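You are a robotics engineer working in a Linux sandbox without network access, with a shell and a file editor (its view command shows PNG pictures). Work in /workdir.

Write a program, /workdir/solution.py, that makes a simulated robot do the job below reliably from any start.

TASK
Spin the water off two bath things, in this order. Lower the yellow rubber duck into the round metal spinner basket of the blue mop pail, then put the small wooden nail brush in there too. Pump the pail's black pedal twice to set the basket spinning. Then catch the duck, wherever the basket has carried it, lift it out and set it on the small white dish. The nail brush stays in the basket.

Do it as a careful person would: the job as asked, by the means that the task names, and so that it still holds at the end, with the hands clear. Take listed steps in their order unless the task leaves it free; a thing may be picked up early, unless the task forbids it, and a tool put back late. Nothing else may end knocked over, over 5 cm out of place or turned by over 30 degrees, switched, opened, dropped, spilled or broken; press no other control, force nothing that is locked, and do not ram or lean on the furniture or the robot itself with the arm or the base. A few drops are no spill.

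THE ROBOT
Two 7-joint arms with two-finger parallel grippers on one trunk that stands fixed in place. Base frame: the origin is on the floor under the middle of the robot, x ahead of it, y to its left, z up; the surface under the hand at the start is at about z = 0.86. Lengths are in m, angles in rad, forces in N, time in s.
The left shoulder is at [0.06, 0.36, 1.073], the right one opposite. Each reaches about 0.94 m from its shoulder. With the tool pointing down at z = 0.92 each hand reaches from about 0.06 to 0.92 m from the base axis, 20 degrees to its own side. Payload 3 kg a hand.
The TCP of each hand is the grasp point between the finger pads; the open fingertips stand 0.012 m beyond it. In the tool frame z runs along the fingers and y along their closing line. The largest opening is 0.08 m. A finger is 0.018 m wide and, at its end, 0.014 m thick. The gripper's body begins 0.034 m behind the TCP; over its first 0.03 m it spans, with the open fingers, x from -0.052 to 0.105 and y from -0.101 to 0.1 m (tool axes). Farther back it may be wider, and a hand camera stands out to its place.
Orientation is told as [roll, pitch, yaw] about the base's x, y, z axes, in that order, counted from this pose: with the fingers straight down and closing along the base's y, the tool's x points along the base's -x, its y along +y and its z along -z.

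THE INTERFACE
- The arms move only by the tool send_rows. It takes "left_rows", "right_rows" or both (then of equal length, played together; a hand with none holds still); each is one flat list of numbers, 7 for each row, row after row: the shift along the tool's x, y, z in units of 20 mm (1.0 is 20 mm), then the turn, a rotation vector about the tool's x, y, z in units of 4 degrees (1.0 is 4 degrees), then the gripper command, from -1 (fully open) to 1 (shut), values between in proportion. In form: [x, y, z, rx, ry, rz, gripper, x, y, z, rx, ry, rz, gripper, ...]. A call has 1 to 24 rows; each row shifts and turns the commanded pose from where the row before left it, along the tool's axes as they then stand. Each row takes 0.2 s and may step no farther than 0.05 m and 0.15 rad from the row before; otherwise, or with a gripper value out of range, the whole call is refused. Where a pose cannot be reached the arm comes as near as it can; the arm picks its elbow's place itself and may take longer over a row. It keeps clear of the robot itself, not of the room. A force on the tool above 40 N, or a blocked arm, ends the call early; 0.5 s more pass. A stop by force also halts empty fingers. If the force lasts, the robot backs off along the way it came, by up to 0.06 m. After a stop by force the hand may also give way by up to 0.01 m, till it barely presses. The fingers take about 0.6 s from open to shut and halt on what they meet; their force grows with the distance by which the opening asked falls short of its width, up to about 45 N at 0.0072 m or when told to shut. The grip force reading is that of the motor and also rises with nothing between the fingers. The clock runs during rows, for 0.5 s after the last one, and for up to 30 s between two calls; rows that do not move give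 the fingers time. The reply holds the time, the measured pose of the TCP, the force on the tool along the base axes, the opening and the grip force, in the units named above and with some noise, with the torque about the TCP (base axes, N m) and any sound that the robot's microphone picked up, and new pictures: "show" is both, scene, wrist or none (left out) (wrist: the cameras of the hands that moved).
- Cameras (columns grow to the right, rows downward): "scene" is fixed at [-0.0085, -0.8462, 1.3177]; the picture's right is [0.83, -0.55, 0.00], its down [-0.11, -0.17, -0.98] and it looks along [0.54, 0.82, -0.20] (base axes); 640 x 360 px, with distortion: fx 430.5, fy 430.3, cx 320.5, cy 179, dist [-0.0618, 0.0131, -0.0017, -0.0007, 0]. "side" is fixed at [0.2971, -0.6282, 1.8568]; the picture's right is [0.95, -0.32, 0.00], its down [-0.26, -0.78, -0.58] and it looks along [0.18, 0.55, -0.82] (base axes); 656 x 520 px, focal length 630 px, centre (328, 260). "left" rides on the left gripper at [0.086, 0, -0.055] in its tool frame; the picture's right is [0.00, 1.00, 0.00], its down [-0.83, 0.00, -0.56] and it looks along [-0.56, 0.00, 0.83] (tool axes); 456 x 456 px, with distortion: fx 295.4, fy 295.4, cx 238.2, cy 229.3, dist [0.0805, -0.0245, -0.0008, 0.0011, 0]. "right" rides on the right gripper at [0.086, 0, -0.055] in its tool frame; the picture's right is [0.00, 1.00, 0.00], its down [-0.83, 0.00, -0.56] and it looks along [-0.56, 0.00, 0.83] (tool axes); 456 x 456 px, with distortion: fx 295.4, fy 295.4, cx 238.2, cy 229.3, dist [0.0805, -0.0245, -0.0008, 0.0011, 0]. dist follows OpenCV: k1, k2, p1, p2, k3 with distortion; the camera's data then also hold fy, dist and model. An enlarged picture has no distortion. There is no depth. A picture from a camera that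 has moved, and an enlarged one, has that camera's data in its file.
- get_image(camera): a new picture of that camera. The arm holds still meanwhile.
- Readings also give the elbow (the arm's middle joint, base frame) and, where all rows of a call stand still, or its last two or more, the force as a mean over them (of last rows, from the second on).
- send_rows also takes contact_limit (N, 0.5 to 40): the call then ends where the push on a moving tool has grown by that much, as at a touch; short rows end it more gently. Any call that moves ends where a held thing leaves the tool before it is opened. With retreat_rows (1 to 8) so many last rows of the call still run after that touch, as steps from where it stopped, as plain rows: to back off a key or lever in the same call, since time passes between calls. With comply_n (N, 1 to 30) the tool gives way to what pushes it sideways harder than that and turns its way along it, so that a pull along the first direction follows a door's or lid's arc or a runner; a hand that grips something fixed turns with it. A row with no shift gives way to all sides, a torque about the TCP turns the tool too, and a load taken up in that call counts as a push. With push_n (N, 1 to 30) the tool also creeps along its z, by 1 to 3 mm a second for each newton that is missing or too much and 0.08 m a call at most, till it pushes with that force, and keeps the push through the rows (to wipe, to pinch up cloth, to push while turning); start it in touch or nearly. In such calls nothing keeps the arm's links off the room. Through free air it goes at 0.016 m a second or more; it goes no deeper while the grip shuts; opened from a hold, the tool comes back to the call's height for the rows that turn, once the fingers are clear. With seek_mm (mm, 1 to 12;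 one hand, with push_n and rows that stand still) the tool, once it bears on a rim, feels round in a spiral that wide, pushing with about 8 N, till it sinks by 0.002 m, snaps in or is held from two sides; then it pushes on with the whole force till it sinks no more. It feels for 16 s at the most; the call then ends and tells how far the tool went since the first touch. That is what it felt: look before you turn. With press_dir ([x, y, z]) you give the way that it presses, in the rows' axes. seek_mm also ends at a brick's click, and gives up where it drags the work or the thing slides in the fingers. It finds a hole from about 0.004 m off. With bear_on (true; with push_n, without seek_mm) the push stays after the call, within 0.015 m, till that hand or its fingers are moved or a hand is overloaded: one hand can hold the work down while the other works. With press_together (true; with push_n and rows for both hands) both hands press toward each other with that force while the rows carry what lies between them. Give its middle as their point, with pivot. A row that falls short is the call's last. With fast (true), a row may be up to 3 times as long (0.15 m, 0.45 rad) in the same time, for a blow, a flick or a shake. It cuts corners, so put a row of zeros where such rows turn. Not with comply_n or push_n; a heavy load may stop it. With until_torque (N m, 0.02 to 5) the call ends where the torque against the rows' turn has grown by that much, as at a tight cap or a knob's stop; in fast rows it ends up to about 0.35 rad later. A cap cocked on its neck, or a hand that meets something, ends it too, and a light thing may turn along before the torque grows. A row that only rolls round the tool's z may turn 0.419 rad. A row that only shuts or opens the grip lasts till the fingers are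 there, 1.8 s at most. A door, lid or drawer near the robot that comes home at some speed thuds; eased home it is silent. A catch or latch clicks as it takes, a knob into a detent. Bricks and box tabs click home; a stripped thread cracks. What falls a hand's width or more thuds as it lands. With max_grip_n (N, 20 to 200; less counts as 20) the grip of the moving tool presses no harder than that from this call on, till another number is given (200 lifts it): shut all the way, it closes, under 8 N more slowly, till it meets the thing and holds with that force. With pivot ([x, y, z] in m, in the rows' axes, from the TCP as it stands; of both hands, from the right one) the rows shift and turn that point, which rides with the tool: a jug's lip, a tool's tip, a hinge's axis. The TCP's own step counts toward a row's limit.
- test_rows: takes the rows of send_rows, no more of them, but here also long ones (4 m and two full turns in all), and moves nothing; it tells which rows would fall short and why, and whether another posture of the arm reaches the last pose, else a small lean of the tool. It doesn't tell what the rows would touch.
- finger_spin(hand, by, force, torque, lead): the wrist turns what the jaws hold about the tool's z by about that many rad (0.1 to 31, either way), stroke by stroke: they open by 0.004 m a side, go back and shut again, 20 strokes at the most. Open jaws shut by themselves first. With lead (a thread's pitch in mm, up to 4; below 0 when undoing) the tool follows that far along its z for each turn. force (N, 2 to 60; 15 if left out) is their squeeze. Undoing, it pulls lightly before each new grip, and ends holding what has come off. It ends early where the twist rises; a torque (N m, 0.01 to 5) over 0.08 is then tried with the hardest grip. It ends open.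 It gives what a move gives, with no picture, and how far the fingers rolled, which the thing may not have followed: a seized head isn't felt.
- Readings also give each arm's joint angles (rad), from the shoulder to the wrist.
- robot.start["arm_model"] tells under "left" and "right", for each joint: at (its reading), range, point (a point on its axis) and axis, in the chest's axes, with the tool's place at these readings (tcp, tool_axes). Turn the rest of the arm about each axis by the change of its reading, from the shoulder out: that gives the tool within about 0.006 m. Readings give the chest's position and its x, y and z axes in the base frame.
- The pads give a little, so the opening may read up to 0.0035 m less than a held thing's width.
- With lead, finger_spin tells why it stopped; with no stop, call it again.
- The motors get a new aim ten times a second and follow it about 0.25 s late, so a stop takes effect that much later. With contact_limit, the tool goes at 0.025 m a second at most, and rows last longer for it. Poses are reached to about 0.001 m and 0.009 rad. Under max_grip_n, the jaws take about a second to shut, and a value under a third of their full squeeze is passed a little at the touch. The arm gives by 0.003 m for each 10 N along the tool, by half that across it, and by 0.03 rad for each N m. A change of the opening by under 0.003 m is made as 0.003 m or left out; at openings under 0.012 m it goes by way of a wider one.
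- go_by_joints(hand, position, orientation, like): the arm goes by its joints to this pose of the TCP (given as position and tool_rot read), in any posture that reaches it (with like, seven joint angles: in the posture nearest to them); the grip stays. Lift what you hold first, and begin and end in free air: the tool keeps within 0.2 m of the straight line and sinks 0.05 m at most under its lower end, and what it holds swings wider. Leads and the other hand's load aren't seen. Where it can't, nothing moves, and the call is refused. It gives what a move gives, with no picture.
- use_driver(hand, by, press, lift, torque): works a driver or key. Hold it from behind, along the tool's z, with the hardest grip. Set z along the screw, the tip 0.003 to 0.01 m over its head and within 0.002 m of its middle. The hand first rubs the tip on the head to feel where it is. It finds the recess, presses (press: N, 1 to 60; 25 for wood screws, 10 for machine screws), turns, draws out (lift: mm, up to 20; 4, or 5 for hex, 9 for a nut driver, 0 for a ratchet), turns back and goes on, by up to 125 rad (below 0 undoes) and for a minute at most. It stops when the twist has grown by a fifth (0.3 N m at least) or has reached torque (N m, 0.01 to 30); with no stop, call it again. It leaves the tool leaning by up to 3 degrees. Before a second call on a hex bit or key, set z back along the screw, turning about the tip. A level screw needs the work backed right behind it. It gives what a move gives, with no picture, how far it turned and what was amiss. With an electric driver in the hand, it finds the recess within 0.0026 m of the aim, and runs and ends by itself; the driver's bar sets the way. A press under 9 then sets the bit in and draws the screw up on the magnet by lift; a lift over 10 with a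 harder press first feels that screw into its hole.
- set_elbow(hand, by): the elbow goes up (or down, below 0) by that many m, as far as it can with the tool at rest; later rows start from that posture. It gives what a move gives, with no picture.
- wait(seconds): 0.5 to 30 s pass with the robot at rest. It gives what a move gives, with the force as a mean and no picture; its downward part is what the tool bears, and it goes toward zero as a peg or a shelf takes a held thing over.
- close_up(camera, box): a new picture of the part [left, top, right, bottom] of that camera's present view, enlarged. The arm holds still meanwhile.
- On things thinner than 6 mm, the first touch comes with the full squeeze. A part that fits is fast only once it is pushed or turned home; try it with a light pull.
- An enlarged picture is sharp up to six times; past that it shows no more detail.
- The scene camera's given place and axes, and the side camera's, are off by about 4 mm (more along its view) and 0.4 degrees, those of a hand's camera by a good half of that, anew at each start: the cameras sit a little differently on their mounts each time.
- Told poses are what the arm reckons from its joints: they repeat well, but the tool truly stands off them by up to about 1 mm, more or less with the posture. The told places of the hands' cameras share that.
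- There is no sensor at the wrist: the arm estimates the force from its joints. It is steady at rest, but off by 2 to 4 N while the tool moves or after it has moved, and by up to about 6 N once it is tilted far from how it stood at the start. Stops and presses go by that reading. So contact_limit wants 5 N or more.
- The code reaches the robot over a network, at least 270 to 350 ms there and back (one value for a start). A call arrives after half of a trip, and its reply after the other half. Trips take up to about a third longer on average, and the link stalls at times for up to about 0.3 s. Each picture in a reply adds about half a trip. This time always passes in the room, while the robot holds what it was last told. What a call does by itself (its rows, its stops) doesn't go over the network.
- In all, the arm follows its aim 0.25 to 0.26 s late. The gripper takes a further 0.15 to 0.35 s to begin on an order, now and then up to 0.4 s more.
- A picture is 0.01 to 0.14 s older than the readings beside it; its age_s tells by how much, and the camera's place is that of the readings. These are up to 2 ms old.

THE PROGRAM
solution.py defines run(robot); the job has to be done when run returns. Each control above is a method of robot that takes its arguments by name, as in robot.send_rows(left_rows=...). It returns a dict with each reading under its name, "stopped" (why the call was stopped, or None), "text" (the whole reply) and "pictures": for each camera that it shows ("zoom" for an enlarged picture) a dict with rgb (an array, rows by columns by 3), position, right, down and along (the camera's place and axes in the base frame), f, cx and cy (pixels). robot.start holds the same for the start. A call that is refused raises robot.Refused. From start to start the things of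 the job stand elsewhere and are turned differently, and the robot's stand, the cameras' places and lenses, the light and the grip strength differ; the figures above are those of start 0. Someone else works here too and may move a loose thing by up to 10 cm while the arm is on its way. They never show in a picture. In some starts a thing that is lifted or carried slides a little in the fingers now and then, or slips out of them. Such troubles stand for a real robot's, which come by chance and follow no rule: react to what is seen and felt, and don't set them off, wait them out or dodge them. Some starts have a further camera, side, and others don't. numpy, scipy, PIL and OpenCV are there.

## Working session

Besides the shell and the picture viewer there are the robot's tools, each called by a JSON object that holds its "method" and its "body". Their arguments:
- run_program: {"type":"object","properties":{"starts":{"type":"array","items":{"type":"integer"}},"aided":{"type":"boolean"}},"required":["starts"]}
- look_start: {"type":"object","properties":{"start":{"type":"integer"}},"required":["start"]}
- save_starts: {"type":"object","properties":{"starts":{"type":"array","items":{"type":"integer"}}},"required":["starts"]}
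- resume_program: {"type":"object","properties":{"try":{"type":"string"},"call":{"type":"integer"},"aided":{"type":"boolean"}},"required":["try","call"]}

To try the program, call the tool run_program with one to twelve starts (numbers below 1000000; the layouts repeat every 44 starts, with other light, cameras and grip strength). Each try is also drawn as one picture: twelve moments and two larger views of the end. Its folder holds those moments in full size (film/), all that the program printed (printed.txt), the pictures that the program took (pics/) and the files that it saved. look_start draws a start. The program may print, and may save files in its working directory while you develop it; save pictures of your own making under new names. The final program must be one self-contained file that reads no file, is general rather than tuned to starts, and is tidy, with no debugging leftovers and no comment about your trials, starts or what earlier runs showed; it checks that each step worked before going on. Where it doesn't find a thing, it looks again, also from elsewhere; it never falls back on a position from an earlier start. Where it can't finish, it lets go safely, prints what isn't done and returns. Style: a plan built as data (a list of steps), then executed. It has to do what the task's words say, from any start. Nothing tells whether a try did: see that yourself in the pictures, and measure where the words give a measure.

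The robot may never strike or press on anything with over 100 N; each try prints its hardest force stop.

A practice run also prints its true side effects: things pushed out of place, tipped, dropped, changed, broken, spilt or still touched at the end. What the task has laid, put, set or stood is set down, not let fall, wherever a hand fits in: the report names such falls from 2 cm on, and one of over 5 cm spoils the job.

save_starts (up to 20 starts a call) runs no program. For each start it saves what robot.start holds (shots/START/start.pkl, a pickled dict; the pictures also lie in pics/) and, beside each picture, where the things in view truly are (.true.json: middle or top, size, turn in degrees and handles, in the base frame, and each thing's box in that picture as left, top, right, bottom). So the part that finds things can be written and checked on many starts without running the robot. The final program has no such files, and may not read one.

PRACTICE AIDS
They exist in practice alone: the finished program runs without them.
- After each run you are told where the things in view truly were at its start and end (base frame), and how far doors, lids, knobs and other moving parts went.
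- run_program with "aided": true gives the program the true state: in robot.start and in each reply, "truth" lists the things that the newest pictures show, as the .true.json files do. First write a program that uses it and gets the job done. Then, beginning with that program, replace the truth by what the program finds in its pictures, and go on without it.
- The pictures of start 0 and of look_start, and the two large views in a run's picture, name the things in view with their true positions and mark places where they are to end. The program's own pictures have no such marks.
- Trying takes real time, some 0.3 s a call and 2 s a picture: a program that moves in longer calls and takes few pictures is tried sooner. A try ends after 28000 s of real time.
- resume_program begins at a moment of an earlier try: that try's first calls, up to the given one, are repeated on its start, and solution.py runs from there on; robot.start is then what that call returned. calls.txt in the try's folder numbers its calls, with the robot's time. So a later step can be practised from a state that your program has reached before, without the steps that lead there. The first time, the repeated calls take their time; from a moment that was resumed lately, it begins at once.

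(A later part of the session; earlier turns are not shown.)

{"method": "run_program", "body": {"starts": [29,8,13,35,40,9], "aided": true}}

```text
start 29: the program ran to its end; ended at 476 s after 133 calls; force stops 0; side effects: none; picture: runs/026_start29/film.png
truly, at the start (base frame, m): rubber duck middle [0.443, 0.528, 0.898], turned -3.0 degrees; mop spinner basket top [0.622, 0.41, 0.978], turned 46.0 degrees; nail brush middle [0.213, 0.716, 0.877], turned 21.0 degrees; mop pail pedal middle [0.776, 0.257, 0.956], turned to -0.0 degrees (shut 0.0, open 42.0); tablet dish middle [0.12, 0.839, 0.867], turned 18.0 degrees; mop spinner basket middle [0.622, 0.41, 1.001], turned to 1.3 degrees (shut 0.0, open 360.0)
truly, at the end (base frame, m): rubber duck middle [0.114, 0.83, 0.902], turned 23.0 degrees; mop spinner basket top [0.624, 0.409, 0.978], turned -95.0 degrees; nail brush middle [0.583, 0.376, 0.995], turned -146.0 degrees; mop pail pedal middle [0.774, 0.253, 0.956], turned to -0.0 degrees (shut 0.0, open 42.0); tablet dish middle [0.12, 0.839, 0.867], turned 18.0 degrees; electric toothbrush middle [0.499, 0.81, 0.966], turned -45.0 degrees; wax disc middle [0.212, -0.75, 0.866], turned -45.0 degrees; electric toothbrush middle [0.548, 0.76, 0.966], turned -45.0 degrees; mop spinner basket middle [0.624, 0.409, 1.001], turned to 3460.9 degrees (shut 0.0, open 360.0); wax disc middle [0.166, -0.795, 0.866], turned -45.0 degrees
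truly, parts that move: mop pail pedal turns from 0 (shut) to 42 (open) degrees: -0 at the start, -0 to 39.6 on the way, -0 at the end; mop spinner basket turns from 0 (shut) to 360 (open) degrees: 1.3 at the start, 1.3 to 1.4 on the way, 1.4 at the end; brush washer switch slides from 0 (shut) to 14 (open) mm: 0 at the start, 0 to 0 on the way, 0 at the end; polish mixer cup turns from 0 (shut) to 360 (open) degrees: -0 at the start, -0 to -0 on the way, -0 at the end; nail lamp button slides from 0 (shut) to 4 (open) mm: -0 at the start, -0 to -0 on the way, -0 at the end; toothbrush button slides from 0 (shut) to 4 (open) mm: -0 at the start, -0 to -0 on the way, -0 at the end; steriliser start button slides from 0 (shut) to 4 (open) mm: -0 at the start, -0 to -0 on the way, -0 at the end; nail polish drawer slides from 0 (shut) to 370 (open) mm: 0 at the start, 0 to 0 on the way, 0 at the end
lower the duck into the basket: the duck is no longer where it was; tr
lower the duck into the basket: stopped in row 5 (left hand): the held
set the duck on the dish: stopped in row 5 (left hand): the held thing

start 8: the program ran to its end; ended at 477 s after 133 calls; force stops 0; side effects: none; picture: runs/026_start8/film.png
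truly, at the start (base frame, m): rubber duck middle [0.803, 0.308, 0.898], turned 83.0 degrees; mop spinner basket top [0.73, -0.1, 0.978], turned 1.0 degrees; nail brush middle [0.64, 0.299, 0.877], turned 68.0 degrees; mop pail pedal middle [0.73, -0.317, 0.956], turned to -0.0 degrees (shut 0.0, open 42.0); tablet dish middle [0.775, 0.486, 0.867], turned 179.0 degrees; mop spinner basket middle [0.73, -0.1, 1.001], turned to 1.3 degrees (shut 0.0, open 360.0)
truly, at the end (base frame, m): rubber duck middle [0.778, 0.487, 0.902], turned 45.0 degrees; mop spinner basket top [0.729, -0.101, 0.978], turned 22.0 degrees; nail brush middle [0.778, -0.121, 0.995], turned -13.0 degrees; mop pail pedal middle [0.731, -0.317, 0.956], turned to -0.0 degrees (shut 0.0, open 42.0); tablet dish middle [0.775, 0.486, 0.867], turned 179.0 degrees
truly, parts that move: mop pail pedal turns from 0 (shut) to 42 (open) degrees: -0 at the start, -0 to 42 on the way, -0 at the end; mop spinner basket turns from 0 (shut) to 360 (open) degrees: 1.3 at the start, 1.3 to 1487.1 on the way, 1487.1 at the end; brush washer switch slides from 0 (shut) to 14 (open) mm: 0 at the start, 0 to 0 on the way, 0 at the end; toothbrush button slides from 0 (shut) to 4 (open) mm: -0 at the start, -0 to -0 on the way, -0 at the end; steriliser start button slides from 0 (shut) to 4 (open) mm: -0 at the start, -0 to -0 on the way, -0 at the end; steriliser lid turns from 0 (shut) to 100 (open) degrees: -0 at the start, -0 to -0 on the way, -0 at the end; nail polish drawer slides from 0 (shut) to 370 (open) mm: 0 at the start, 0 to 0 on the way, 0 at the end; brush washer disc turns from 0 (shut) to 360 (open) degrees: -0 at the start, -0 to -0 on the way, -0 at the end

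start 13: the program ran to its end; ended at 363 s after 101 calls; force stops 0; side effects: none; picture: runs/026_start13/film.png
truly, at the start (base frame, m): rubber duck middle [0.698, 0.222, 0.898], turned -110.0 degrees; mop spinner basket top [0.58, -0.05, 0.978], turned 1.0 degrees; nail brush middle [0.528, 0.194, 0.877], turned 1.0 degrees; mop pail pedal middle [0.58, -0.267, 0.956], turned to -0.0 degrees (shut 0.0, open 42.0); tablet dish middle [0.563, 0.378, 0.867], turned 65.0 degrees; mop spinner basket middle [0.58, -0.05, 1.001], turned to 1.3 degrees (shut 0.0, open 360.0); spin mop pail middle [0.58, -0.06, 0.98], turned 0.0 degrees
truly, at the end (base frame, m): rubber duck middle [0.56, 0.374, 0.902], turned -135.0 degrees; mop spinner basket top [0.58, -0.05, 0.978], turned 99.0 degrees; nail brush middle [0.598, -0.117, 0.995], turned -166.0 degrees; mop pail pedal middle [0.58, -0.267, 0.956], turned to -0.0 degrees (shut 0.0, open 42.0); tablet dish middle [0.563, 0.378, 0.867], turned 65.0 degrees
truly, parts that move: mop pail pedal turns from 0 (shut) to 42 (open) degrees: -0 at the start, -0 to 41.9 on the way, -0 at the end; mop spinner basket turns from 0 (shut) to 360 (open) degrees: 1.3 at the start, -4.2 to 3699 on the way, 3699 at the end; brush washer switch slides from 0 (shut) to 14 (open) mm: 0 at the start, 0 to 0 on the way, 0 at the end; toothbrush button slides from 0 (shut) to 4 (open) mm: -0 at the start, -0 to -0 on the way, -0 at the end; steriliser start button slides from 0 (shut) to 4 (open) mm: -0 at the start, -0 to -0 on the way, -0 at the end; charger contact bridge turns from 0 (shut) to 115 (open) degrees: 115 at the start, 115 to 115 on the way, 115 at the end; nail polish drawer slides from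 0 (shut) to 370 (open) mm: 0 at the start, 0 to 0 on the way, 0 at the end; brush washer disc turns from 0 (shut) to 360 (open) degrees: -0 at the start, -0 to -0 on the way, -0 at the end
put the brush into the basket: the hand met something on its way down;

start 35: the program ran to its end; ended at 550 s after 139 calls; force stops 0; side effects: none; picture: runs/026_start35/film.png
truly, at the start (base frame, m): rubber duck middle [0.552, 0.06, 0.898], turned -54.0 degrees; mop spinner basket top [0.48, -0.15, 0.978], turned 1.0 degrees; nail brush middle [0.399, 0.121, 0.877], turned -106.0 degrees; mop pail pedal middle [0.48, -0.367, 0.956], turned to -0.0 degrees (shut 0.0, open 42.0); tablet dish middle [0.447, 0.342, 0.867], turned -99.0 degrees; mop spinner basket middle [0.48, -0.15, 1.001], turned to 1.3 degrees (shut 0.0, open 360.0); spin mop pail middle [0.48, -0.16, 0.98], turned 0.0 degrees
truly, at the end (base frame, m): rubber duck middle [0.505, -0.199, 1.019], turned 104.0 degrees; mop spinner basket top [0.479, -0.15, 0.978], turned -161.0 degrees; nail brush middle [0.498, -0.082, 0.995], turned 163.0 degrees; mop pail pedal middle [0.481, -0.367, 0.956], turned to -0.0 degrees (shut 0.0, open 42.0); tablet dish middle [0.447, 0.342, 0.867], turned -99.0 degrees; cleaning tablet middle [0.43, 0.59, 0.863], turned -90.0 degrees; cleaning tablet middle [0.43, 0.65, 0.863], turned -90.0 degrees; small jug middle [0.498, -0.793, 0.908], turned -150.0 degrees; water jug middle [0.505, 0.82, 0.93], turned 180.0 degrees
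truly, parts that move: mop pail pedal turns from 0 (shut) to 42 (open) degrees: -0 at the start, -0 to 40.9 on the way, -0 at the end; mop spinner basket turns from 0 (shut) to 360 (open) degrees: 1.3 at the start, -3.8 to 1302.2 on the way, 1302.2 at the end; brush washer switch slides from 0 (shut) to 14 (open) mm: 0 at the start, 0 to 0 on the way, 0 at the end; toothbrush button slides from 0 (shut) to 4 (open) mm: -0 at the start, -0 to -0 on the way, -0 at the end; steriliser start button slides from 0 (shut) to 4 (open) mm: -0 at the start, -0 to -0 on the way, -0 at the end; charger contact bridge turns from 0 (shut) to 115 (open) degrees: 115 at the start, 115 to 115 on the way, 115 at the end; nail polish drawer slides from 0 (shut) to 370 (open) mm: 0 at the start, 0 to 0 on the way, 0 at the end; brush washer disc turns from 0 (shut) to 360 (open) degrees: -0 at the start, -0 to -0 on the way, -0 at the end
put the brush into the basket: stopped in row 5 (left hand): the held 
set the duck on the dish: no safe grip on the duck was found; trying a
set the duck on the dish: no safe grip on the duck was found; trying a
set the duck on the dish: no safe grip on the duck was found; trying a
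set the duck on the dish: no safe grip on the duck was found; trying a
set the duck on the dish: no safe grip on the duck was found; trying a
set the duck on the dish: no safe grip on the duck was found; trying a
set the duck on the dish: no safe grip on the duck was found; trying a
set the duck on the dish: no safe grip on the duck was found; trying a
set the duck on the dish: no safe grip on the duck was found; trying a
set the duck on the dish: no safe grip on the duck was found; trying a
set the duck on the dish: no safe grip on the duck was found; trying a
set the duck on the dish: no safe grip on the duck was found; trying a
stopped: too many attempts went wrong
not done: set the duck on the dish
not done: leave the brush in the basket

start 40: the program ran to its end; ended at 288 s after 84 calls; force stops 0; side effects: none; picture: runs/026_start40/film.png
truly, at the start (base frame, m): rubber duck middle [0.615, -0.501, 0.898], turned 151.0 degrees; mop spinner basket top [0.41, -0.622, 0.978], turned -44.0 degrees; nail brush middle [0.528, -0.445, 0.877], turned -144.0 degrees; mop pail pedal middle [0.257, -0.776, 0.956], turned to -0.0 degrees (shut 0.0, open 42.0); tablet dish middle [0.719, -0.231, 0.867], turned 39.0 degrees; mop spinner basket middle [0.41, -0.622, 1.001], turned to 1.3 degrees (shut 0.0, open 360.0)
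truly, at the end (base frame, m): rubber duck middle [0.721, -0.232, 0.902], turned 164.0 degrees; mop spinner basket top [0.41, -0.622, 0.978], turned -7.0 degrees; nail brush middle [0.482, -0.607, 0.995], turned -81.0 degrees; mop pail pedal middle [0.257, -0.776, 0.956], turned to -0.0 degrees (shut 0.0, open 42.0); tablet dish middle [0.719, -0.231, 0.867], turned 39.0 degrees; mop spinner basket middle [0.41, -0.622, 1.001], turned to 3638.2 degrees (shut 0.0, open 360.0); spin mop pail middle [0.403, -0.629, 0.98], turned -45.0 degrees
truly, parts that move: mop pail pedal turns from 0 (shut) to 42 (open) degrees: -0 at the start, -0 to 39.2 on the way, -0 at the end; mop spinner basket turns from 0 (shut) to 360 (open) degrees: 1.3 at the start, 0.6 to 3638.2 on the way, 3638.2 at the end; brush washer switch slides from 0 (shut) to 14 (open) mm: 0 at the start, 0 to 0 on the way, 0 at the end; toothbrush button slides from 0 (shut) to 4 (open) mm: -0 at the start, -0 to -0 on the way, -0 at the end; steriliser start button slides from 0 (shut) to 4 (open) mm: -0 at the start, -0 to -0 on the way, -0 at the end; charger contact bridge turns from 0 (shut) to 115 (open) degrees: 115 at the start, 115 to 115 on the way, 115 at the end; nail polish drawer slides from 0 (shut) to 370 (open) mm: 0 at the start, 0 to 0 on the way, 0 at the end; battery drawer slides from 0 (shut) to 370 (open) mm: 0 at the start, 0 to 0 on the way, 0 at the end

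start 9: the program ran to its end; ended at 507 s after 138 calls; force stops 0; side effects: none; picture: runs/026_start9/film.png
truly, at the start (base frame, m): rubber duck middle [0.784, 0.109, 0.898], turned 158.0 degrees; mop spinner basket top [0.73, -0.15, 0.978], turned 1.0 degrees; nail brush middle [0.718, 0.34, 0.877], turned 10.0 degrees; mop pail pedal middle [0.73, -0.367, 0.956], turned to -0.0 degrees (shut 0.0, open 42.0); tablet dish middle [0.716, 0.484, 0.867], turned -62.0 degrees; mop spinner basket middle [0.73, -0.15, 1.001], turned to 1.3 degrees (shut 0.0, open 360.0)
truly, at the end (base frame, m): rubber duck middle [0.715, 0.484, 0.902], turned -122.0 degrees; mop spinner basket top [0.73, -0.15, 0.978], turned -105.0 degrees; nail brush middle [0.683, -0.167, 0.995], turned -154.0 degrees; mop pail pedal middle [0.73, -0.367, 0.956], turned to -0.0 degrees (shut 0.0, open 42.0); tablet dish middle [0.716, 0.484, 0.867], turned -62.0 degrees
truly, parts that move: mop pail pedal turns from 0 (shut) to 42 (open) degrees: -0 at the start, -0 to 41.8 on the way, -0 at the end; mop spinner basket turns from 0 (shut) to 360 (open) degrees: 1.3 at the start, 1 to 3854.6 on the way, 3854.6 at the end; toothbrush button slides from 0 (shut) to 4 (open) mm: -0 at the start, -0 to -0 on the way, -0 at the end; steriliser start button slides from 0 (shut) to 4 (open) mm: -0 at the start, -0 to -0 on the way, -0 at the end; steriliser lid turns from 0 (shut) to 100 (open) degrees: -0 at the start, -0 to -0 on the way, -0 at the end; charger contact bridge turns from 0 (shut) to 115 (open) degrees: 115 at the start, 115 to 115 on the way, 115 at the end; nail polish drawer slides from 0 (shut) to 370 (open) mm: 0 at the start, 0 to 0 on the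 way, 0 at the end; brush washer switch slides from 0 (shut) to 14 (open) mm: 0 at the start, 0 to 0 on the way, 0 at the end
stopped: the dish was not found
not done: set the duck on the dish
not done: leave the brush in the basket
```

```bash
cd /workdir; ls; wc -l src/*.py; cat lg.sh; ./lg.sh 026_start35
```

```text
a.out
b.out
base.txt
build.sh
cal1.npy
dbg.py
duckviews.pkl
ed.py
exp_tail.py
grid.py
lg.sh
lib.py
mk.sh
mont.py
o.txt
o1.txt
o2.txt
pics
pics.py
probe1.py
probe2.py
proto13.py
runs
rv.py
shots
sol.py
solution.py
src
start0
sum16.py
t1.py
t10.py
t11.py
t12.py
t13.py
t14.py
t15.py
t16.py
t17.py
t18.py
t19.py
t2.py
t20.out
t20.py
t21.py
t22.py
t23.py
t24.py
t25.py
t26.py
t27.py
t28.py
t29.py
t3.py
t4.py
t5.py
t6.py
t7.py
t8.py
t9.py
tab.py
view
  145 src/a_geometry.py
  125 src/b_shapes.py
  180 src/c_views.py
  235 src/d_scene.py
  161 src/e_arm.py
  367 src/f_planner.py
  388 src/g_job.py
 1601 total
#!/bin/bash
# short log of a run
cut -c1-${W:-175} runs/$1/log.txt | grep -v "TEXT.*out of reach\|search\|mount\|swivel\| look \|transfer\|lower to\|track \|NOTE pail\| pedal \| off \|in hand\|fingers (0.0[1-9]"
  40.4 #9 NOTE dish (0.447 0.341 0.860) yaw 0 up 1.00 ERR -0.1 -1.4 score 0.72 edge 0 0.136
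  49.0 #11 NOTE brush (0.401 0.120 0.877) yaw -106 up 1.00 ERR 1.6 -0.7 -0.0 yaw -0 tilt 0 score 0.58 edge 0 0.136
done: find the things
  59.4 #13 NOTE duck (0.553 0.058 0.860) yaw -54 up 1.00 ERR 0.8 -1.7 -0.5 yaw -0 tilt 0 score 0.65 edge 0 0.136
  59.4 #13 MOVE ('duck', 'pail') left c1.0 (0.561 0.046 0.917) head -69 lean 0.33 span 0.44 tw 0.1 op 0.071 aside right held [ 0.031 -0.011  0.049] 5.7s
 110.4 #23  fingers (0.0,) 0.0416 17.1
 112.6 #24  setting left c0.7 (0.514 0.155 0.913) head -60 lean 0.21 span 0.37 tw 0.2 op 0.058 aside right thing [0.022 0.323 0.001]
 112.6 #24  haul 4:d0.17,r0.31,z0.96 0.0s
 115.0 #25  setting left c0.6 (0.513 0.156 0.914) head -60 lean 0.21 span 0.37 tw 0.2 op 0.058 aside right thing [0.022 0.323 0.001]
 115.0 #25  haul 2:d0.17,r0.31,z0.96 0.0s
 122.2 #29   STOP stopped in row 2 (left hand): the force on the tool changed by as much as was asked; the commanded pose now li
 136.3 #34 NOTE duck (0.498 0.179 0.860) yaw -47 up 1.00 ERR 0.5 -0.9 -0.5 yaw 2 tilt 0 score 0.49 edge 0 0.136
 136.3 #34 MOVE ('duck', 'pail') right c0.0 (0.509 0.167 0.917) head 133 lean 0.00 span 0.61 tw 0.7 op 0.071 aside None held [-0.016  0.     0.057] 0.4s
 178.9 #43  fingers (0.0,) 0.042 16.7
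 180.9 #44  setting right c1.2 (0.470 -0.126 1.037) head 105 lean 0.15 span 0.41 tw 0.5 op 0.058 aside None thing [-0.014  0.05   0.119]
 180.9 #44  haul 2:d0.16,r0.29,z0.97 17:d0.13,r0.02,z1.19 0.0s
 186.9 #46  setting right c1.0 (0.467 -0.117 1.034) head 105 lean 0.00 span 0.42 tw 0.5 op 0.057 aside None thing [-0.012  0.044  0.119]
 186.9 #46  haul 5:d0.13,r0.02,z1.19 0.0s
 198.9 #50   STOP stopped in row 2 (right hand): the force on the tool changed by as much as was asked; the commanded pose now l
 210.5 #55 NOTE duck (0.464 -0.101 0.978) yaw -79 up 1.00 ERR 0.0 0.4 -0.5 yaw -1 tilt 0 score 0.58 edge 0 0.139
done: lower the duck into the basket
 219.4 #57 NOTE brush (0.400 0.120 0.877) yaw 74 up 1.00 ERR 0.9 -0.7 -0.0 yaw 0 tilt 0 score 0.73 edge 0 0.139
 219.4 #57 MOVE ('brush', 'pail') left c0.5 (0.393 0.096 0.893) head -106 lean 0.30 span 0.37 tw -0.3 op 0.058 aside None held [ 0.019 -0.     0.023] 1.7s
 256.6 #65  fingers (0.0,) 0.0354 23.8
 258.8 #66  setting left c2.7 (0.479 -0.210 1.037) head -90 lean 0.15 span 0.62 tw 0.1 op 0.051 aside None thing [ 0.    -0.043  0.153]
 258.8 #66  haul 7:d0.16,r0.26,z0.94 19:d0.14,r0.04,z1.19 0.0s
 263.4 #68   STOP stopped in row 5 (left hand): the held thing left the tool; the commanded pose is now the measured one
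put the brush into the basket: stopped in row 5 (left hand): the held thing left the tool; the commanded pose is now the measured one; trying again
 276.9 #73 NOTE brush (0.604 0.158 0.877) yaw 155 up 1.00 ERR 1.3 0.1 -0.0 yaw -0 tilt 0 score 0.34 edge 0 0.139
 276.9 #73 MOVE ('brush', 'pail') left c0.5 (0.582 0.169 0.893) head -25 lean 0.45 span 0.39 tw 0.7 op 0.058 aside None held [-0.016  0.     0.025] 0.6s
 302.3 #78  fingers (0.0,) 0.0356 23.3
 304.4 #79  setting left c1.7 (0.483 -0.178 1.036) head -60 lean 0.15 span 0.59 tw 0.6 op 0.052 aside None thing [ 0.014 -0.044  0.151]
 304.4 #79  haul 4:d0.16,r0.29,z0.94 19:d0.14,r0.02,z1.19 0.0s
 311.1 #81  setting left c1.4 (0.484 -0.170 1.042) head -45 lean 0.15 span 0.58 tw 0.9 op 0.052 aside None thing [ 0.023 -0.036  0.151]
 311.1 #81  haul 6:d0.14,r0.01,z1.19 0.0s
 334.8 #90 NOTE brush (0.493 -0.181 0.995) yaw -41 up 1.00 ERR 1.7 -0.4 -0.0 yaw -1 tilt 0 score 0.51 edge 0 0.140
done: put the brush into the basket
 334.8 #90 NOTE duck (0.474 -0.096 0.978) yaw -87 up 1.00 ERR 0.4 -0.2 -3.5 yaw 11 tilt 29 score 0.24 edge 0 0.141
 334.8 #90 NOTE brush (0.493 -0.182 0.995) yaw -41 up 1.00 ERR 1.8 -0.5 -0.0 yaw -1 tilt 0 score 0.51 edge 0 0.141
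 356.0 #94 PRESS right c1.2 (0.481 -0.401 0.982) head 107 lean 0.30 span 0.38 tw 1.2 op 0.000
 396.9 #109 NOTE duck (0.537 -0.218 1.012) yaw 59 up 0.00 ERR 0.0 -0.1 -7.0 yaw -45 tilt 31 score 0.31 edge 0 0.139
 396.9 #109 NOTE brush (0.498 -0.083 0.995) yaw 162 up 1.00 ERR 0.1 -0.8 0.0 yaw -1 tilt 0 score 0.61 edge 0 0.139
 396.9 #109 NOTE duck (0.537 -0.217 1.012) yaw 61 up 0.00 ERR -0.5 0.0 -7.0 yaw -43 tilt 31 score 0.34 edge 0 0.139
set the duck on the dish: no safe grip on the duck was found; trying again
 414.7 #112 NOTE duck (0.536 -0.213 1.012) yaw 66 up 0.00 ERR -2.8 0.7 -7.0 yaw -38 tilt 31 score 0.24 edge 0 0.138
set the duck on the dish: no safe grip on the duck was found; trying again
 424.6 #114 NOTE duck (0.537 -0.218 1.012) yaw 60 up 0.00 ERR -0.3 -0.1 -7.0 yaw -44 tilt 31 score 0.32 edge 0 0.139
set the duck on the dish: no safe grip on the duck was found; trying again
 439.8 #117 NOTE duck (0.536 -0.213 1.012) yaw 66 up 0.00 ERR -2.9 0.8 -7.0 yaw -38 tilt 31 score 0.24 edge 0 0.138
set the duck on the dish: no safe grip on the duck was found; trying again
 449.7 #119 NOTE duck (0.537 -0.218 1.012) yaw 60 up 0.00 ERR -0.5 -0.1 -7.0 yaw -44 tilt 31 score 0.33 edge 0 0.139
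set the duck on the dish: no safe grip on the duck was found; trying again
 464.7 #122 NOTE duck (0.537 -0.213 1.012) yaw 66 up 0.00 ERR -2.6 0.6 -7.0 yaw -38 tilt 31 score 0.25 edge 0 0.138
set the duck on the dish: no safe grip on the duck was found; trying again
 474.6 #124 NOTE duck (0.537 -0.218 1.012) yaw 60 up 0.00 ERR -0.4 0.1 -7.0 yaw -44 tilt 31 score 0.33 edge 0 0.139
set the duck on the dish: no safe grip on the duck was found; trying again
 489.7 #127 NOTE duck (0.537 -0.213 1.012) yaw 66 up 0.00 ERR -2.6 0.6 -7.0 yaw -38 tilt 31 score 0.24 edge 0 0.138
set the duck on the dish: no safe grip on the duck was found; trying again
 499.5 #129 NOTE duck (0.537 -0.217 1.012) yaw 60 up 0.00 ERR -0.4 0.1 -7.0 yaw -44 tilt 31 score 0.33 edge 0 0.139
set the duck on the dish: no safe grip on the duck was found; trying again
 514.5 #132 NOTE duck (0.537 -0.213 1.012) yaw 67 up 0.00 ERR -2.7 0.8 -7.0 yaw -37 tilt 31 score 0.24 edge 0 0.138
set the duck on the dish: no safe grip on the duck was found; trying again
 524.4 #134 NOTE duck (0.537 -0.218 1.012) yaw 60 up 0.00 ERR -0.3 -0.0 -7.0 yaw -44 tilt 31 score 0.32 edge 0 0.139
set the duck on the dish: no safe grip on the duck was found; trying again
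 539.4 #137 NOTE duck (0.537 -0.213 1.012) yaw 66 up 0.00 ERR -2.7 0.8 -7.0 yaw -38 tilt 31 score 0.24 edge 0 0.138
set the duck on the dish: no safe grip on the duck was found; trying again
stopped: too many attempts went wrong
not done: set the duck on the dish
not done: leave the brush in the basket
 549.5 #139 END cpu 58 spin 3438.7
```

```bash
cd /workdir; cat src/g_job.py
```

```text
# --------------------------------------------------------------------------------- job

class Job:
    """The robot at work: its checks and actions."""

    GRIP_FORCE = {"duck": 20, "brush": 25}
    HOVER = 0.07

    def __init__(self, robot):
        self.arms = [Arm(robot, side) for side in ("left", "right")]
        self.scene = Scene()
        self.planner = Planner(self.scene, self.arms)
        self.arm = None             # the arm at work; the other one is parked
        self.load = None            # the name of what it holds
        self.held = None            # the pose of that in the tool's frame
        self.onward = None          # the arm for which that is set aside on the counter, if any
        self.strokes = 0
        self.before_spin = None     # where the things lay in the pail
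        self.outlooks = []          # target and tool pose of each look
        self.fresh = []             # target and view of each look since things last changed
        self.start_views = [arm.view(overview=True) for arm in self.arms]
        for view in self.start_views:
            self.scene.counter.carve(view)
        self.start_views += [Camera().view(picture, overview=True)
                             for name, picture in robot.start["pictures"].items() if name in ("scene", "side")]

    # Moving.

    def use(self, arm):
        for other in self.arms:
            if other is not arm:
                other.park()
        self.arm = arm

    def follow_load(self):
        """Keeps the scene up to date with what the hand holds, and notices when that is lost."""
        if self.load:
            self.scene.poses[self.load] = self.arm.pose @ self.held
            if not self.arm.holding:
                raise Setback(f"the {self.load} slipped out of the fingers")

    def lower(self, pose, height, force=8, slack=0.006, **options):
        """Feels its way down to a height above the pose; a touch before that is a setback, but for some slack."""
        self.fresh = []
        start = origin(self.arm.pose)[2] - origin(pose)[2]
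        way = self.planner.column(self.arm, pose, max(start, height), height)
        self.arm.follow(way, rest=1, contact_limit=force, **options)
        self.follow_load()
        if origin(self.arm.pose)[2] - origin(pose)[2] > height + slack:
            self.planner.mishaps.append(pose)
            raise Setback("the hand met something on its way down")

    def rise(self):
        if origin(self.arm.pose)[2] < TRAVEL_HEIGHT - 0.015:
            self.arm.move(self.planner.ascent(self.arm, self.arm.pose))
            self.follow_load()

    def recover(self):
        """After a setback: lets go unless a thing is safely held, and takes the hand up."""
        self.fresh = []
        if self.arm is None:
            return
        if self.load and not self.arm.holding:
            self.scene.poses[self.load] = self.arm.pose @ self.held
            self.load = None
        if not self.load and 0.01 < self.arm.width and self.arm.opening == 0:
            self.arm.set_fingers(0.07)
        self.rise()

    # Looking.

    def look(self, target, arm=None):
        """Takes a view of the target from a new direction, if a hand gets near it."""
        arms = [arm] if arm else [self.arm] if self.load else sorted(self.arms, key=lambda each: each is not self.arm)
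        choice = self.planner.outlook(target, arms, [pose for aim, pose in self.outlooks[-3:] if apart(aim, target) < 0.1])
        if choice.cost == np.inf:
            return
        self.use(choice.arm)
        self.outlooks.append((target, choice.tool))
        self.arm.opening = 0.0 if self.load else WIDE_OPEN
        self.arm.follow(self.arm.route(self.arm.pose, choice.tool), rest=2, show="wrist")
        self.follow_load()
        view = self.arm.view(overview=target[2] < BASKET_FLOOR)
        if target[2] < BASKET_FLOOR:
            self.scene.counter.carve(view)
        self.fresh.append((target, view))

    def sights(self, target, count):
        """At least so many fresh views of the target, or none."""
        for _ in range(count + 1):
            views = [view for aim, view in self.fresh if length(aim - target) < 0.09][-3:]
            if len(views) >= count:
                return views
            self.look(target)
        return []

    def aim(self, name, point):
        """What to look at for a thing that may be at the point: all of the basket, if it is in there."""
        if name == "pail" or (name in GRIPS and self.scene.in_pail(point)):
            return (point if name == "pail" else self.scene.spot("pail")) * FLAT + UP * BASKET_FLOOR
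        return point * FLAT + UP * (COUNTER + 0.02)

    def places_for(self, name):
        """Where to look for a thing, the likeliest place first."""
        centre = self.scene.spot("pail") if self.known("pail") else 0.4 * AHEAD
        if self.known(name):
            near = self.scene.spot(name)
        else:
            guess = self.scene.search(name, self.start_views, centre, 0.9)
            near = SHAPES[name].centre(guess.pose) if guess.likely else centre
        places = sorted(self.scene.counter.lookouts(centre), key=lambda place: apart(place, near))
        return [near, near] + ([centre] if name in GRIPS else []) + places

    def stays(self, name, views):
        """Whether the views show a thing where it was last seen."""
        fit = self.scene.track(name, views)
        return fit.likely and apart(origin(fit.pose), origin(self.scene.poses[name])) < 0.01

    def find(self, name):
        """Looks for a thing until views from two sides agree on it; gives those views."""
        for place in self.places_for(name):
            views = self.sights(self.aim(name, place), 1)
            if name in GRIPS and self.scene.in_pail(place):
                views = self.find("pail")
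            guess = self.scene.search(name, views, place, 0.25) if views else Fit()
            if guess.likely:
                spot = SHAPES[name].centre(guess.pose)
                views = self.sights(self.aim(name, spot), 2)
                fit = self.scene.match(SHAPES[name], views, spot)
                if fit.sure or (fit.likely and name in GRIPS and self.scene.in_pail(spot)):
                    self.scene.note(name, fit.pose)
                    return views
            self.fresh = []
        raise Failure(f"the {name} was not found")

    def get_ready(self, arm):
        """Takes an arm into use; its camera has to have compared a few views of the counter."""
        self.use(arm)
        places = self.scene.counter.lookouts(self.scene.spot("pail"))
        target = min(places[~self.scene.in_pail(places)], key=lambda place: abs(apart(place, arm.shoulder) - 0.55))
        for _ in range(3):
            if len(arm.camera.matches) < 3:
                self.look(target, arm)

    # Carrying things.

    def approach(self, name, pose, heights):
        """Goes down toward a pose, keeping it on the thing by a look at each height; gives that pose."""
        self.arm.travel(self.planner.overhead(pose))
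        self.arm.raise_elbow()
        for height in heights:
            self.lower(pose, height, show="wrist")
            before, fit = self.scene.poses[name], self.scene.track(name, [self.arm.view()])
            change = origin(fit.pose @ np.linalg.inv(before) @ pose) - origin(pose)
            if not fit.likely or length(change) > 0.012:
                raise Setback(f"the {name} is no longer where it was")
            # A change of a few millimetres is as likely to be this one view's error.
            step = shift(change * FLAT * np.interp(length(change), [0.004, 0.008], [0.5, 1]))
            self.scene.poses[name], pose = step @ before, step @ pose
        return pose

    def see_load(self, view):
        fit = self.scene.track_in_hand(self.load, self.arm.pose, view)
        if fit.likely:
            self.held = np.linalg.inv(self.arm.pose) @ fit.pose
            self.follow_load()

    def pick(self, name, grip):
        self.get_ready(grip.arm)
        self.arm.opening = grip.opening
        pose = self.approach(name, grip.tool, [self.HOVER, 0.0])
        if apart(origin(pose), origin(self.arm.pose)) > 0.003:
            self.arm.move([pose], speed=0.02)
        self.arm.set_fingers(0.0, max_grip_n=self.GRIP_FORCE[name])
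        if not self.arm.holding or self.arm.width > 0.056:
            raise Setback(f"the fingers didn't close well on the {name}")
        self.load, self.held = name, np.linalg.inv(grip.tool) @ grip.thing
        self.arm.move([self.planner.above(pose, 0.025)], speed=0.025, rest=1, show="wrist")
        self.follow_load()
        self.see_load(self.arm.view())

    def choose_setting(self, place):
        opening = min(self.arm.width + 0.016, WIDE_OPEN)
        grip = Choice(0.0, self.arm, self.arm.pose, thing=self.arm.pose @ self.held)
        for onward in (self.onward, self.arm):
            setting = self.planner.setting(grip, self.load, opening, place, onward)
            if setting.arm:
                self.onward = onward
                return setting
        raise Setback(f"no safe way to set the {self.load} down was found")

    def check_place(self, place, view):
        if not self.onward and not self.stays(place, [view]):
            self.recover()
            self.find(place)
            raise Setback(f"the {place} was not where it was expected")

    def haul(self, goal, show="none"):
        *first_legs, last_leg = self.planner.haul(self.arm, goal, self.load, self.held)
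        for leg in first_legs:
            self.arm.move(leg)
            self.follow_load()
        self.arm.move(last_leg, rest=1, show=show)
        self.follow_load()

    def set_down(self, place):
        self.haul(self.choose_setting(place).tool, show="wrist")
        view = self.arm.view()
        self.see_load(view)
        self.check_place(place, view)
        setting = self.choose_setting(place)
        self.haul(setting.tool)
        self.arm.raise_elbow()
        self.lower(setting.tool, 0.02, show="wrist")
        if place == "dish":
            self.check_place(place, self.arm.view())
        self.lower(setting.tool, -0.001, force=5, slack=0.012)
        self.arm.set_fingers(setting.opening)
        if self.onward:
            self.planner.relays.append((self.load, place))
        self.load = None
        self.arm.move([self.planner.above(self.arm.pose, 0.04)], speed=0.05)
        self.rise()

    def carry(self, name, place):
        if not self.load:
            grip, self.onward = self.planner.next_move(name, place)
            self.pick(name, grip)
        self.set_down(place)

    def lies(self, name, place):
        """Whether the thing is seen to lie in the pail's basket, or on the dish."""
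        if self.load:
            return False
        views = self.find(name)
        if place == "pail":
            return self.scene.in_pail(self.scene.spot(name))
        if apart(self.scene.spot(name), self.scene.spot(place)) < 0.1 and not self.stays(place, views):
            self.find(place)
        return apart(self.scene.spot(name), self.scene.spot(place)) < 0.022

    # Pumping.

    def find_pedal(self):
        """Looks round the pail for its pedal, then at the pedal itself."""
        views = self.find("pail")
        for side in np.cross(UP, self.scene.counter.inward) * [[-1], [1]]:
            guess = self.scene.search_pedal(views + self.start_views)
            target = PEDAL.centre(guess.pose) if guess.likely else self.scene.spot("pail") + 0.22 * side + 0.1 * UP
            views = self.sights(target, 2)
            fit = self.scene.search_pedal(views)
            if fit.sure:
                self.find("pail")
                self.scene.note("pedal", fit.pose)
                return
        raise Setback("the pedal was not found")

    def contents(self):
        """Points of the duck and the brush, as they are now seen to lie in the pail."""
        for name in GRIPS:
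            self.find(name)
        points = [placed(self.scene.poses["duck"], DUCK.body[:, :3]), self.scene.spot("brush")]
        return np.vstack(points) - self.scene.spot("pail")

    def pump(self, count):
        if self.before_spin is None:
            self.before_spin = self.contents()
        self.find_pedal()
        press = self.planner.pedal_press()
        self.get_ready(press.arm)
        self.arm.opening = 0.0
        self.lower(self.approach("pedal", press.tool, [self.HOVER]), 0.01)

        def arc(*shares):
            return [pedal_tools(self.scene.poses["pedal"], press.tool, share * PEDAL_TRAVEL) for share in shares]

        while self.strokes < count:
            self.arm.follow(arc(0.0, 0.3, 0.6, 0.85, 1.06), speed=0.2)
            if origin(self.arm.pose)[2] > origin(arc(0.9)[0])[2] and not self.arm.reply["stopped"]:
                self.arm.follow(arc(1.0))
            pressed = origin(self.arm.pose)[2] < origin(arc(0.8)[0])[2]
            self.strokes += pressed
            self.arm.move(arc(0.6, 0.3, 0.0, -0.25), speed=0.2)
            if not pressed:
                raise Setback("the pedal didn't go all the way down")
        self.rise()

    def await_rest(self):
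        """Watches until two pictures in a row show the duck in one place; tells if it moved."""
        self.look(self.aim("pail", self.scene.spot("pail")))
        before = 0
        for count in range(30):
            self.arm.move([], rest=5, show="wrist")
            now = cv2.blur(np.nan_to_num(self.arm.view().maps["yellow"]), (7, 7))
            if abs(now - before).sum() < 0.12 * now.sum():
                self.fresh = []
                return count > 1
            before = now
        raise Failure("the basket didn't come to rest")

    def spun(self, count):
        """Whether all strokes are made and the basket has carried its load round and stopped."""
        if self.strokes < count:
            return False
        seen_turning = self.await_rest()
        if apart(self.contents(), self.before_spin).max() > 0.004 or seen_turning:
            return True
        self.strokes = 0
        raise Setback("the strokes didn't turn the basket")

    # Beginning and end.

    def known(self, *names):
        return all(name in self.scene.poses for name in names)

    def survey(self, *names):
        self.find_pedal()
        for name in names:
            if not self.known(name):
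                self.find(name)

    def hands_clear(self):
        return self.arm is None

    def withdraw(self):
        self.use(None)

    def give_up(self):
        """Sets down what is held, on the counter if it can, and takes the hands away."""
        self.recover()
        if self.load:
            self.onward = self.arm
            self.set_down("pail")
        self.withdraw()


@dataclass
class Step:
    """A part of the job: the action is repeated until the check holds."""
    what: str
    check: Callable
    action: Callable
    arguments: tuple = ()


PLAN = [
    Step("find the things", Job.known, Job.survey, ("pail", "pedal", "dish", "brush")),
    Step("lower the duck into the basket", Job.lies, Job.carry, ("duck", "pail")),
    Step("put the brush into the basket", Job.lies, Job.carry, ("brush", "pail")),
    Step("pump the pedal twice and let the basket spin", Job.spun, Job.pump, (2,)),
    Step("set the duck on the dish", Job.lies, Job.carry, ("duck", "dish")),
    Step("leave the brush in the basket", Job.lies, Job.carry, ("brush", "pail")),
    Step("take the hands away", Job.hands_clear, Job.withdraw),
]
ATTEMPTS = 12


def perform(job, step):
    troubled = False
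    for _ in range(ATTEMPTS):
        try:
            if troubled:
                job.recover()
            troubled = False
            if step.check(job, *step.arguments):
                return
            step.action(job, *step.arguments)
        except Setback as setback:
            print(f"{step.what}: {setback}; trying again")
            troubled = True
    raise Failure("too many attempts went wrong")


def run(robot):
    job = Job(robot)
    for index, step in enumerate(PLAN):
        try:
            perform(job, step)
            print(f"done: {step.what}")
        except (Failure, robot.Refused) as failure:
            print(f"stopped: {failure}")
            for left in PLAN[index:-1]:
                print(f"not done: {left.what}")
            try:
                job.give_up()
            except (Setback, Failure, robot.Refused) as trouble:
                print(f"not done: {PLAN[-1].what} ({trouble})")
            return
```

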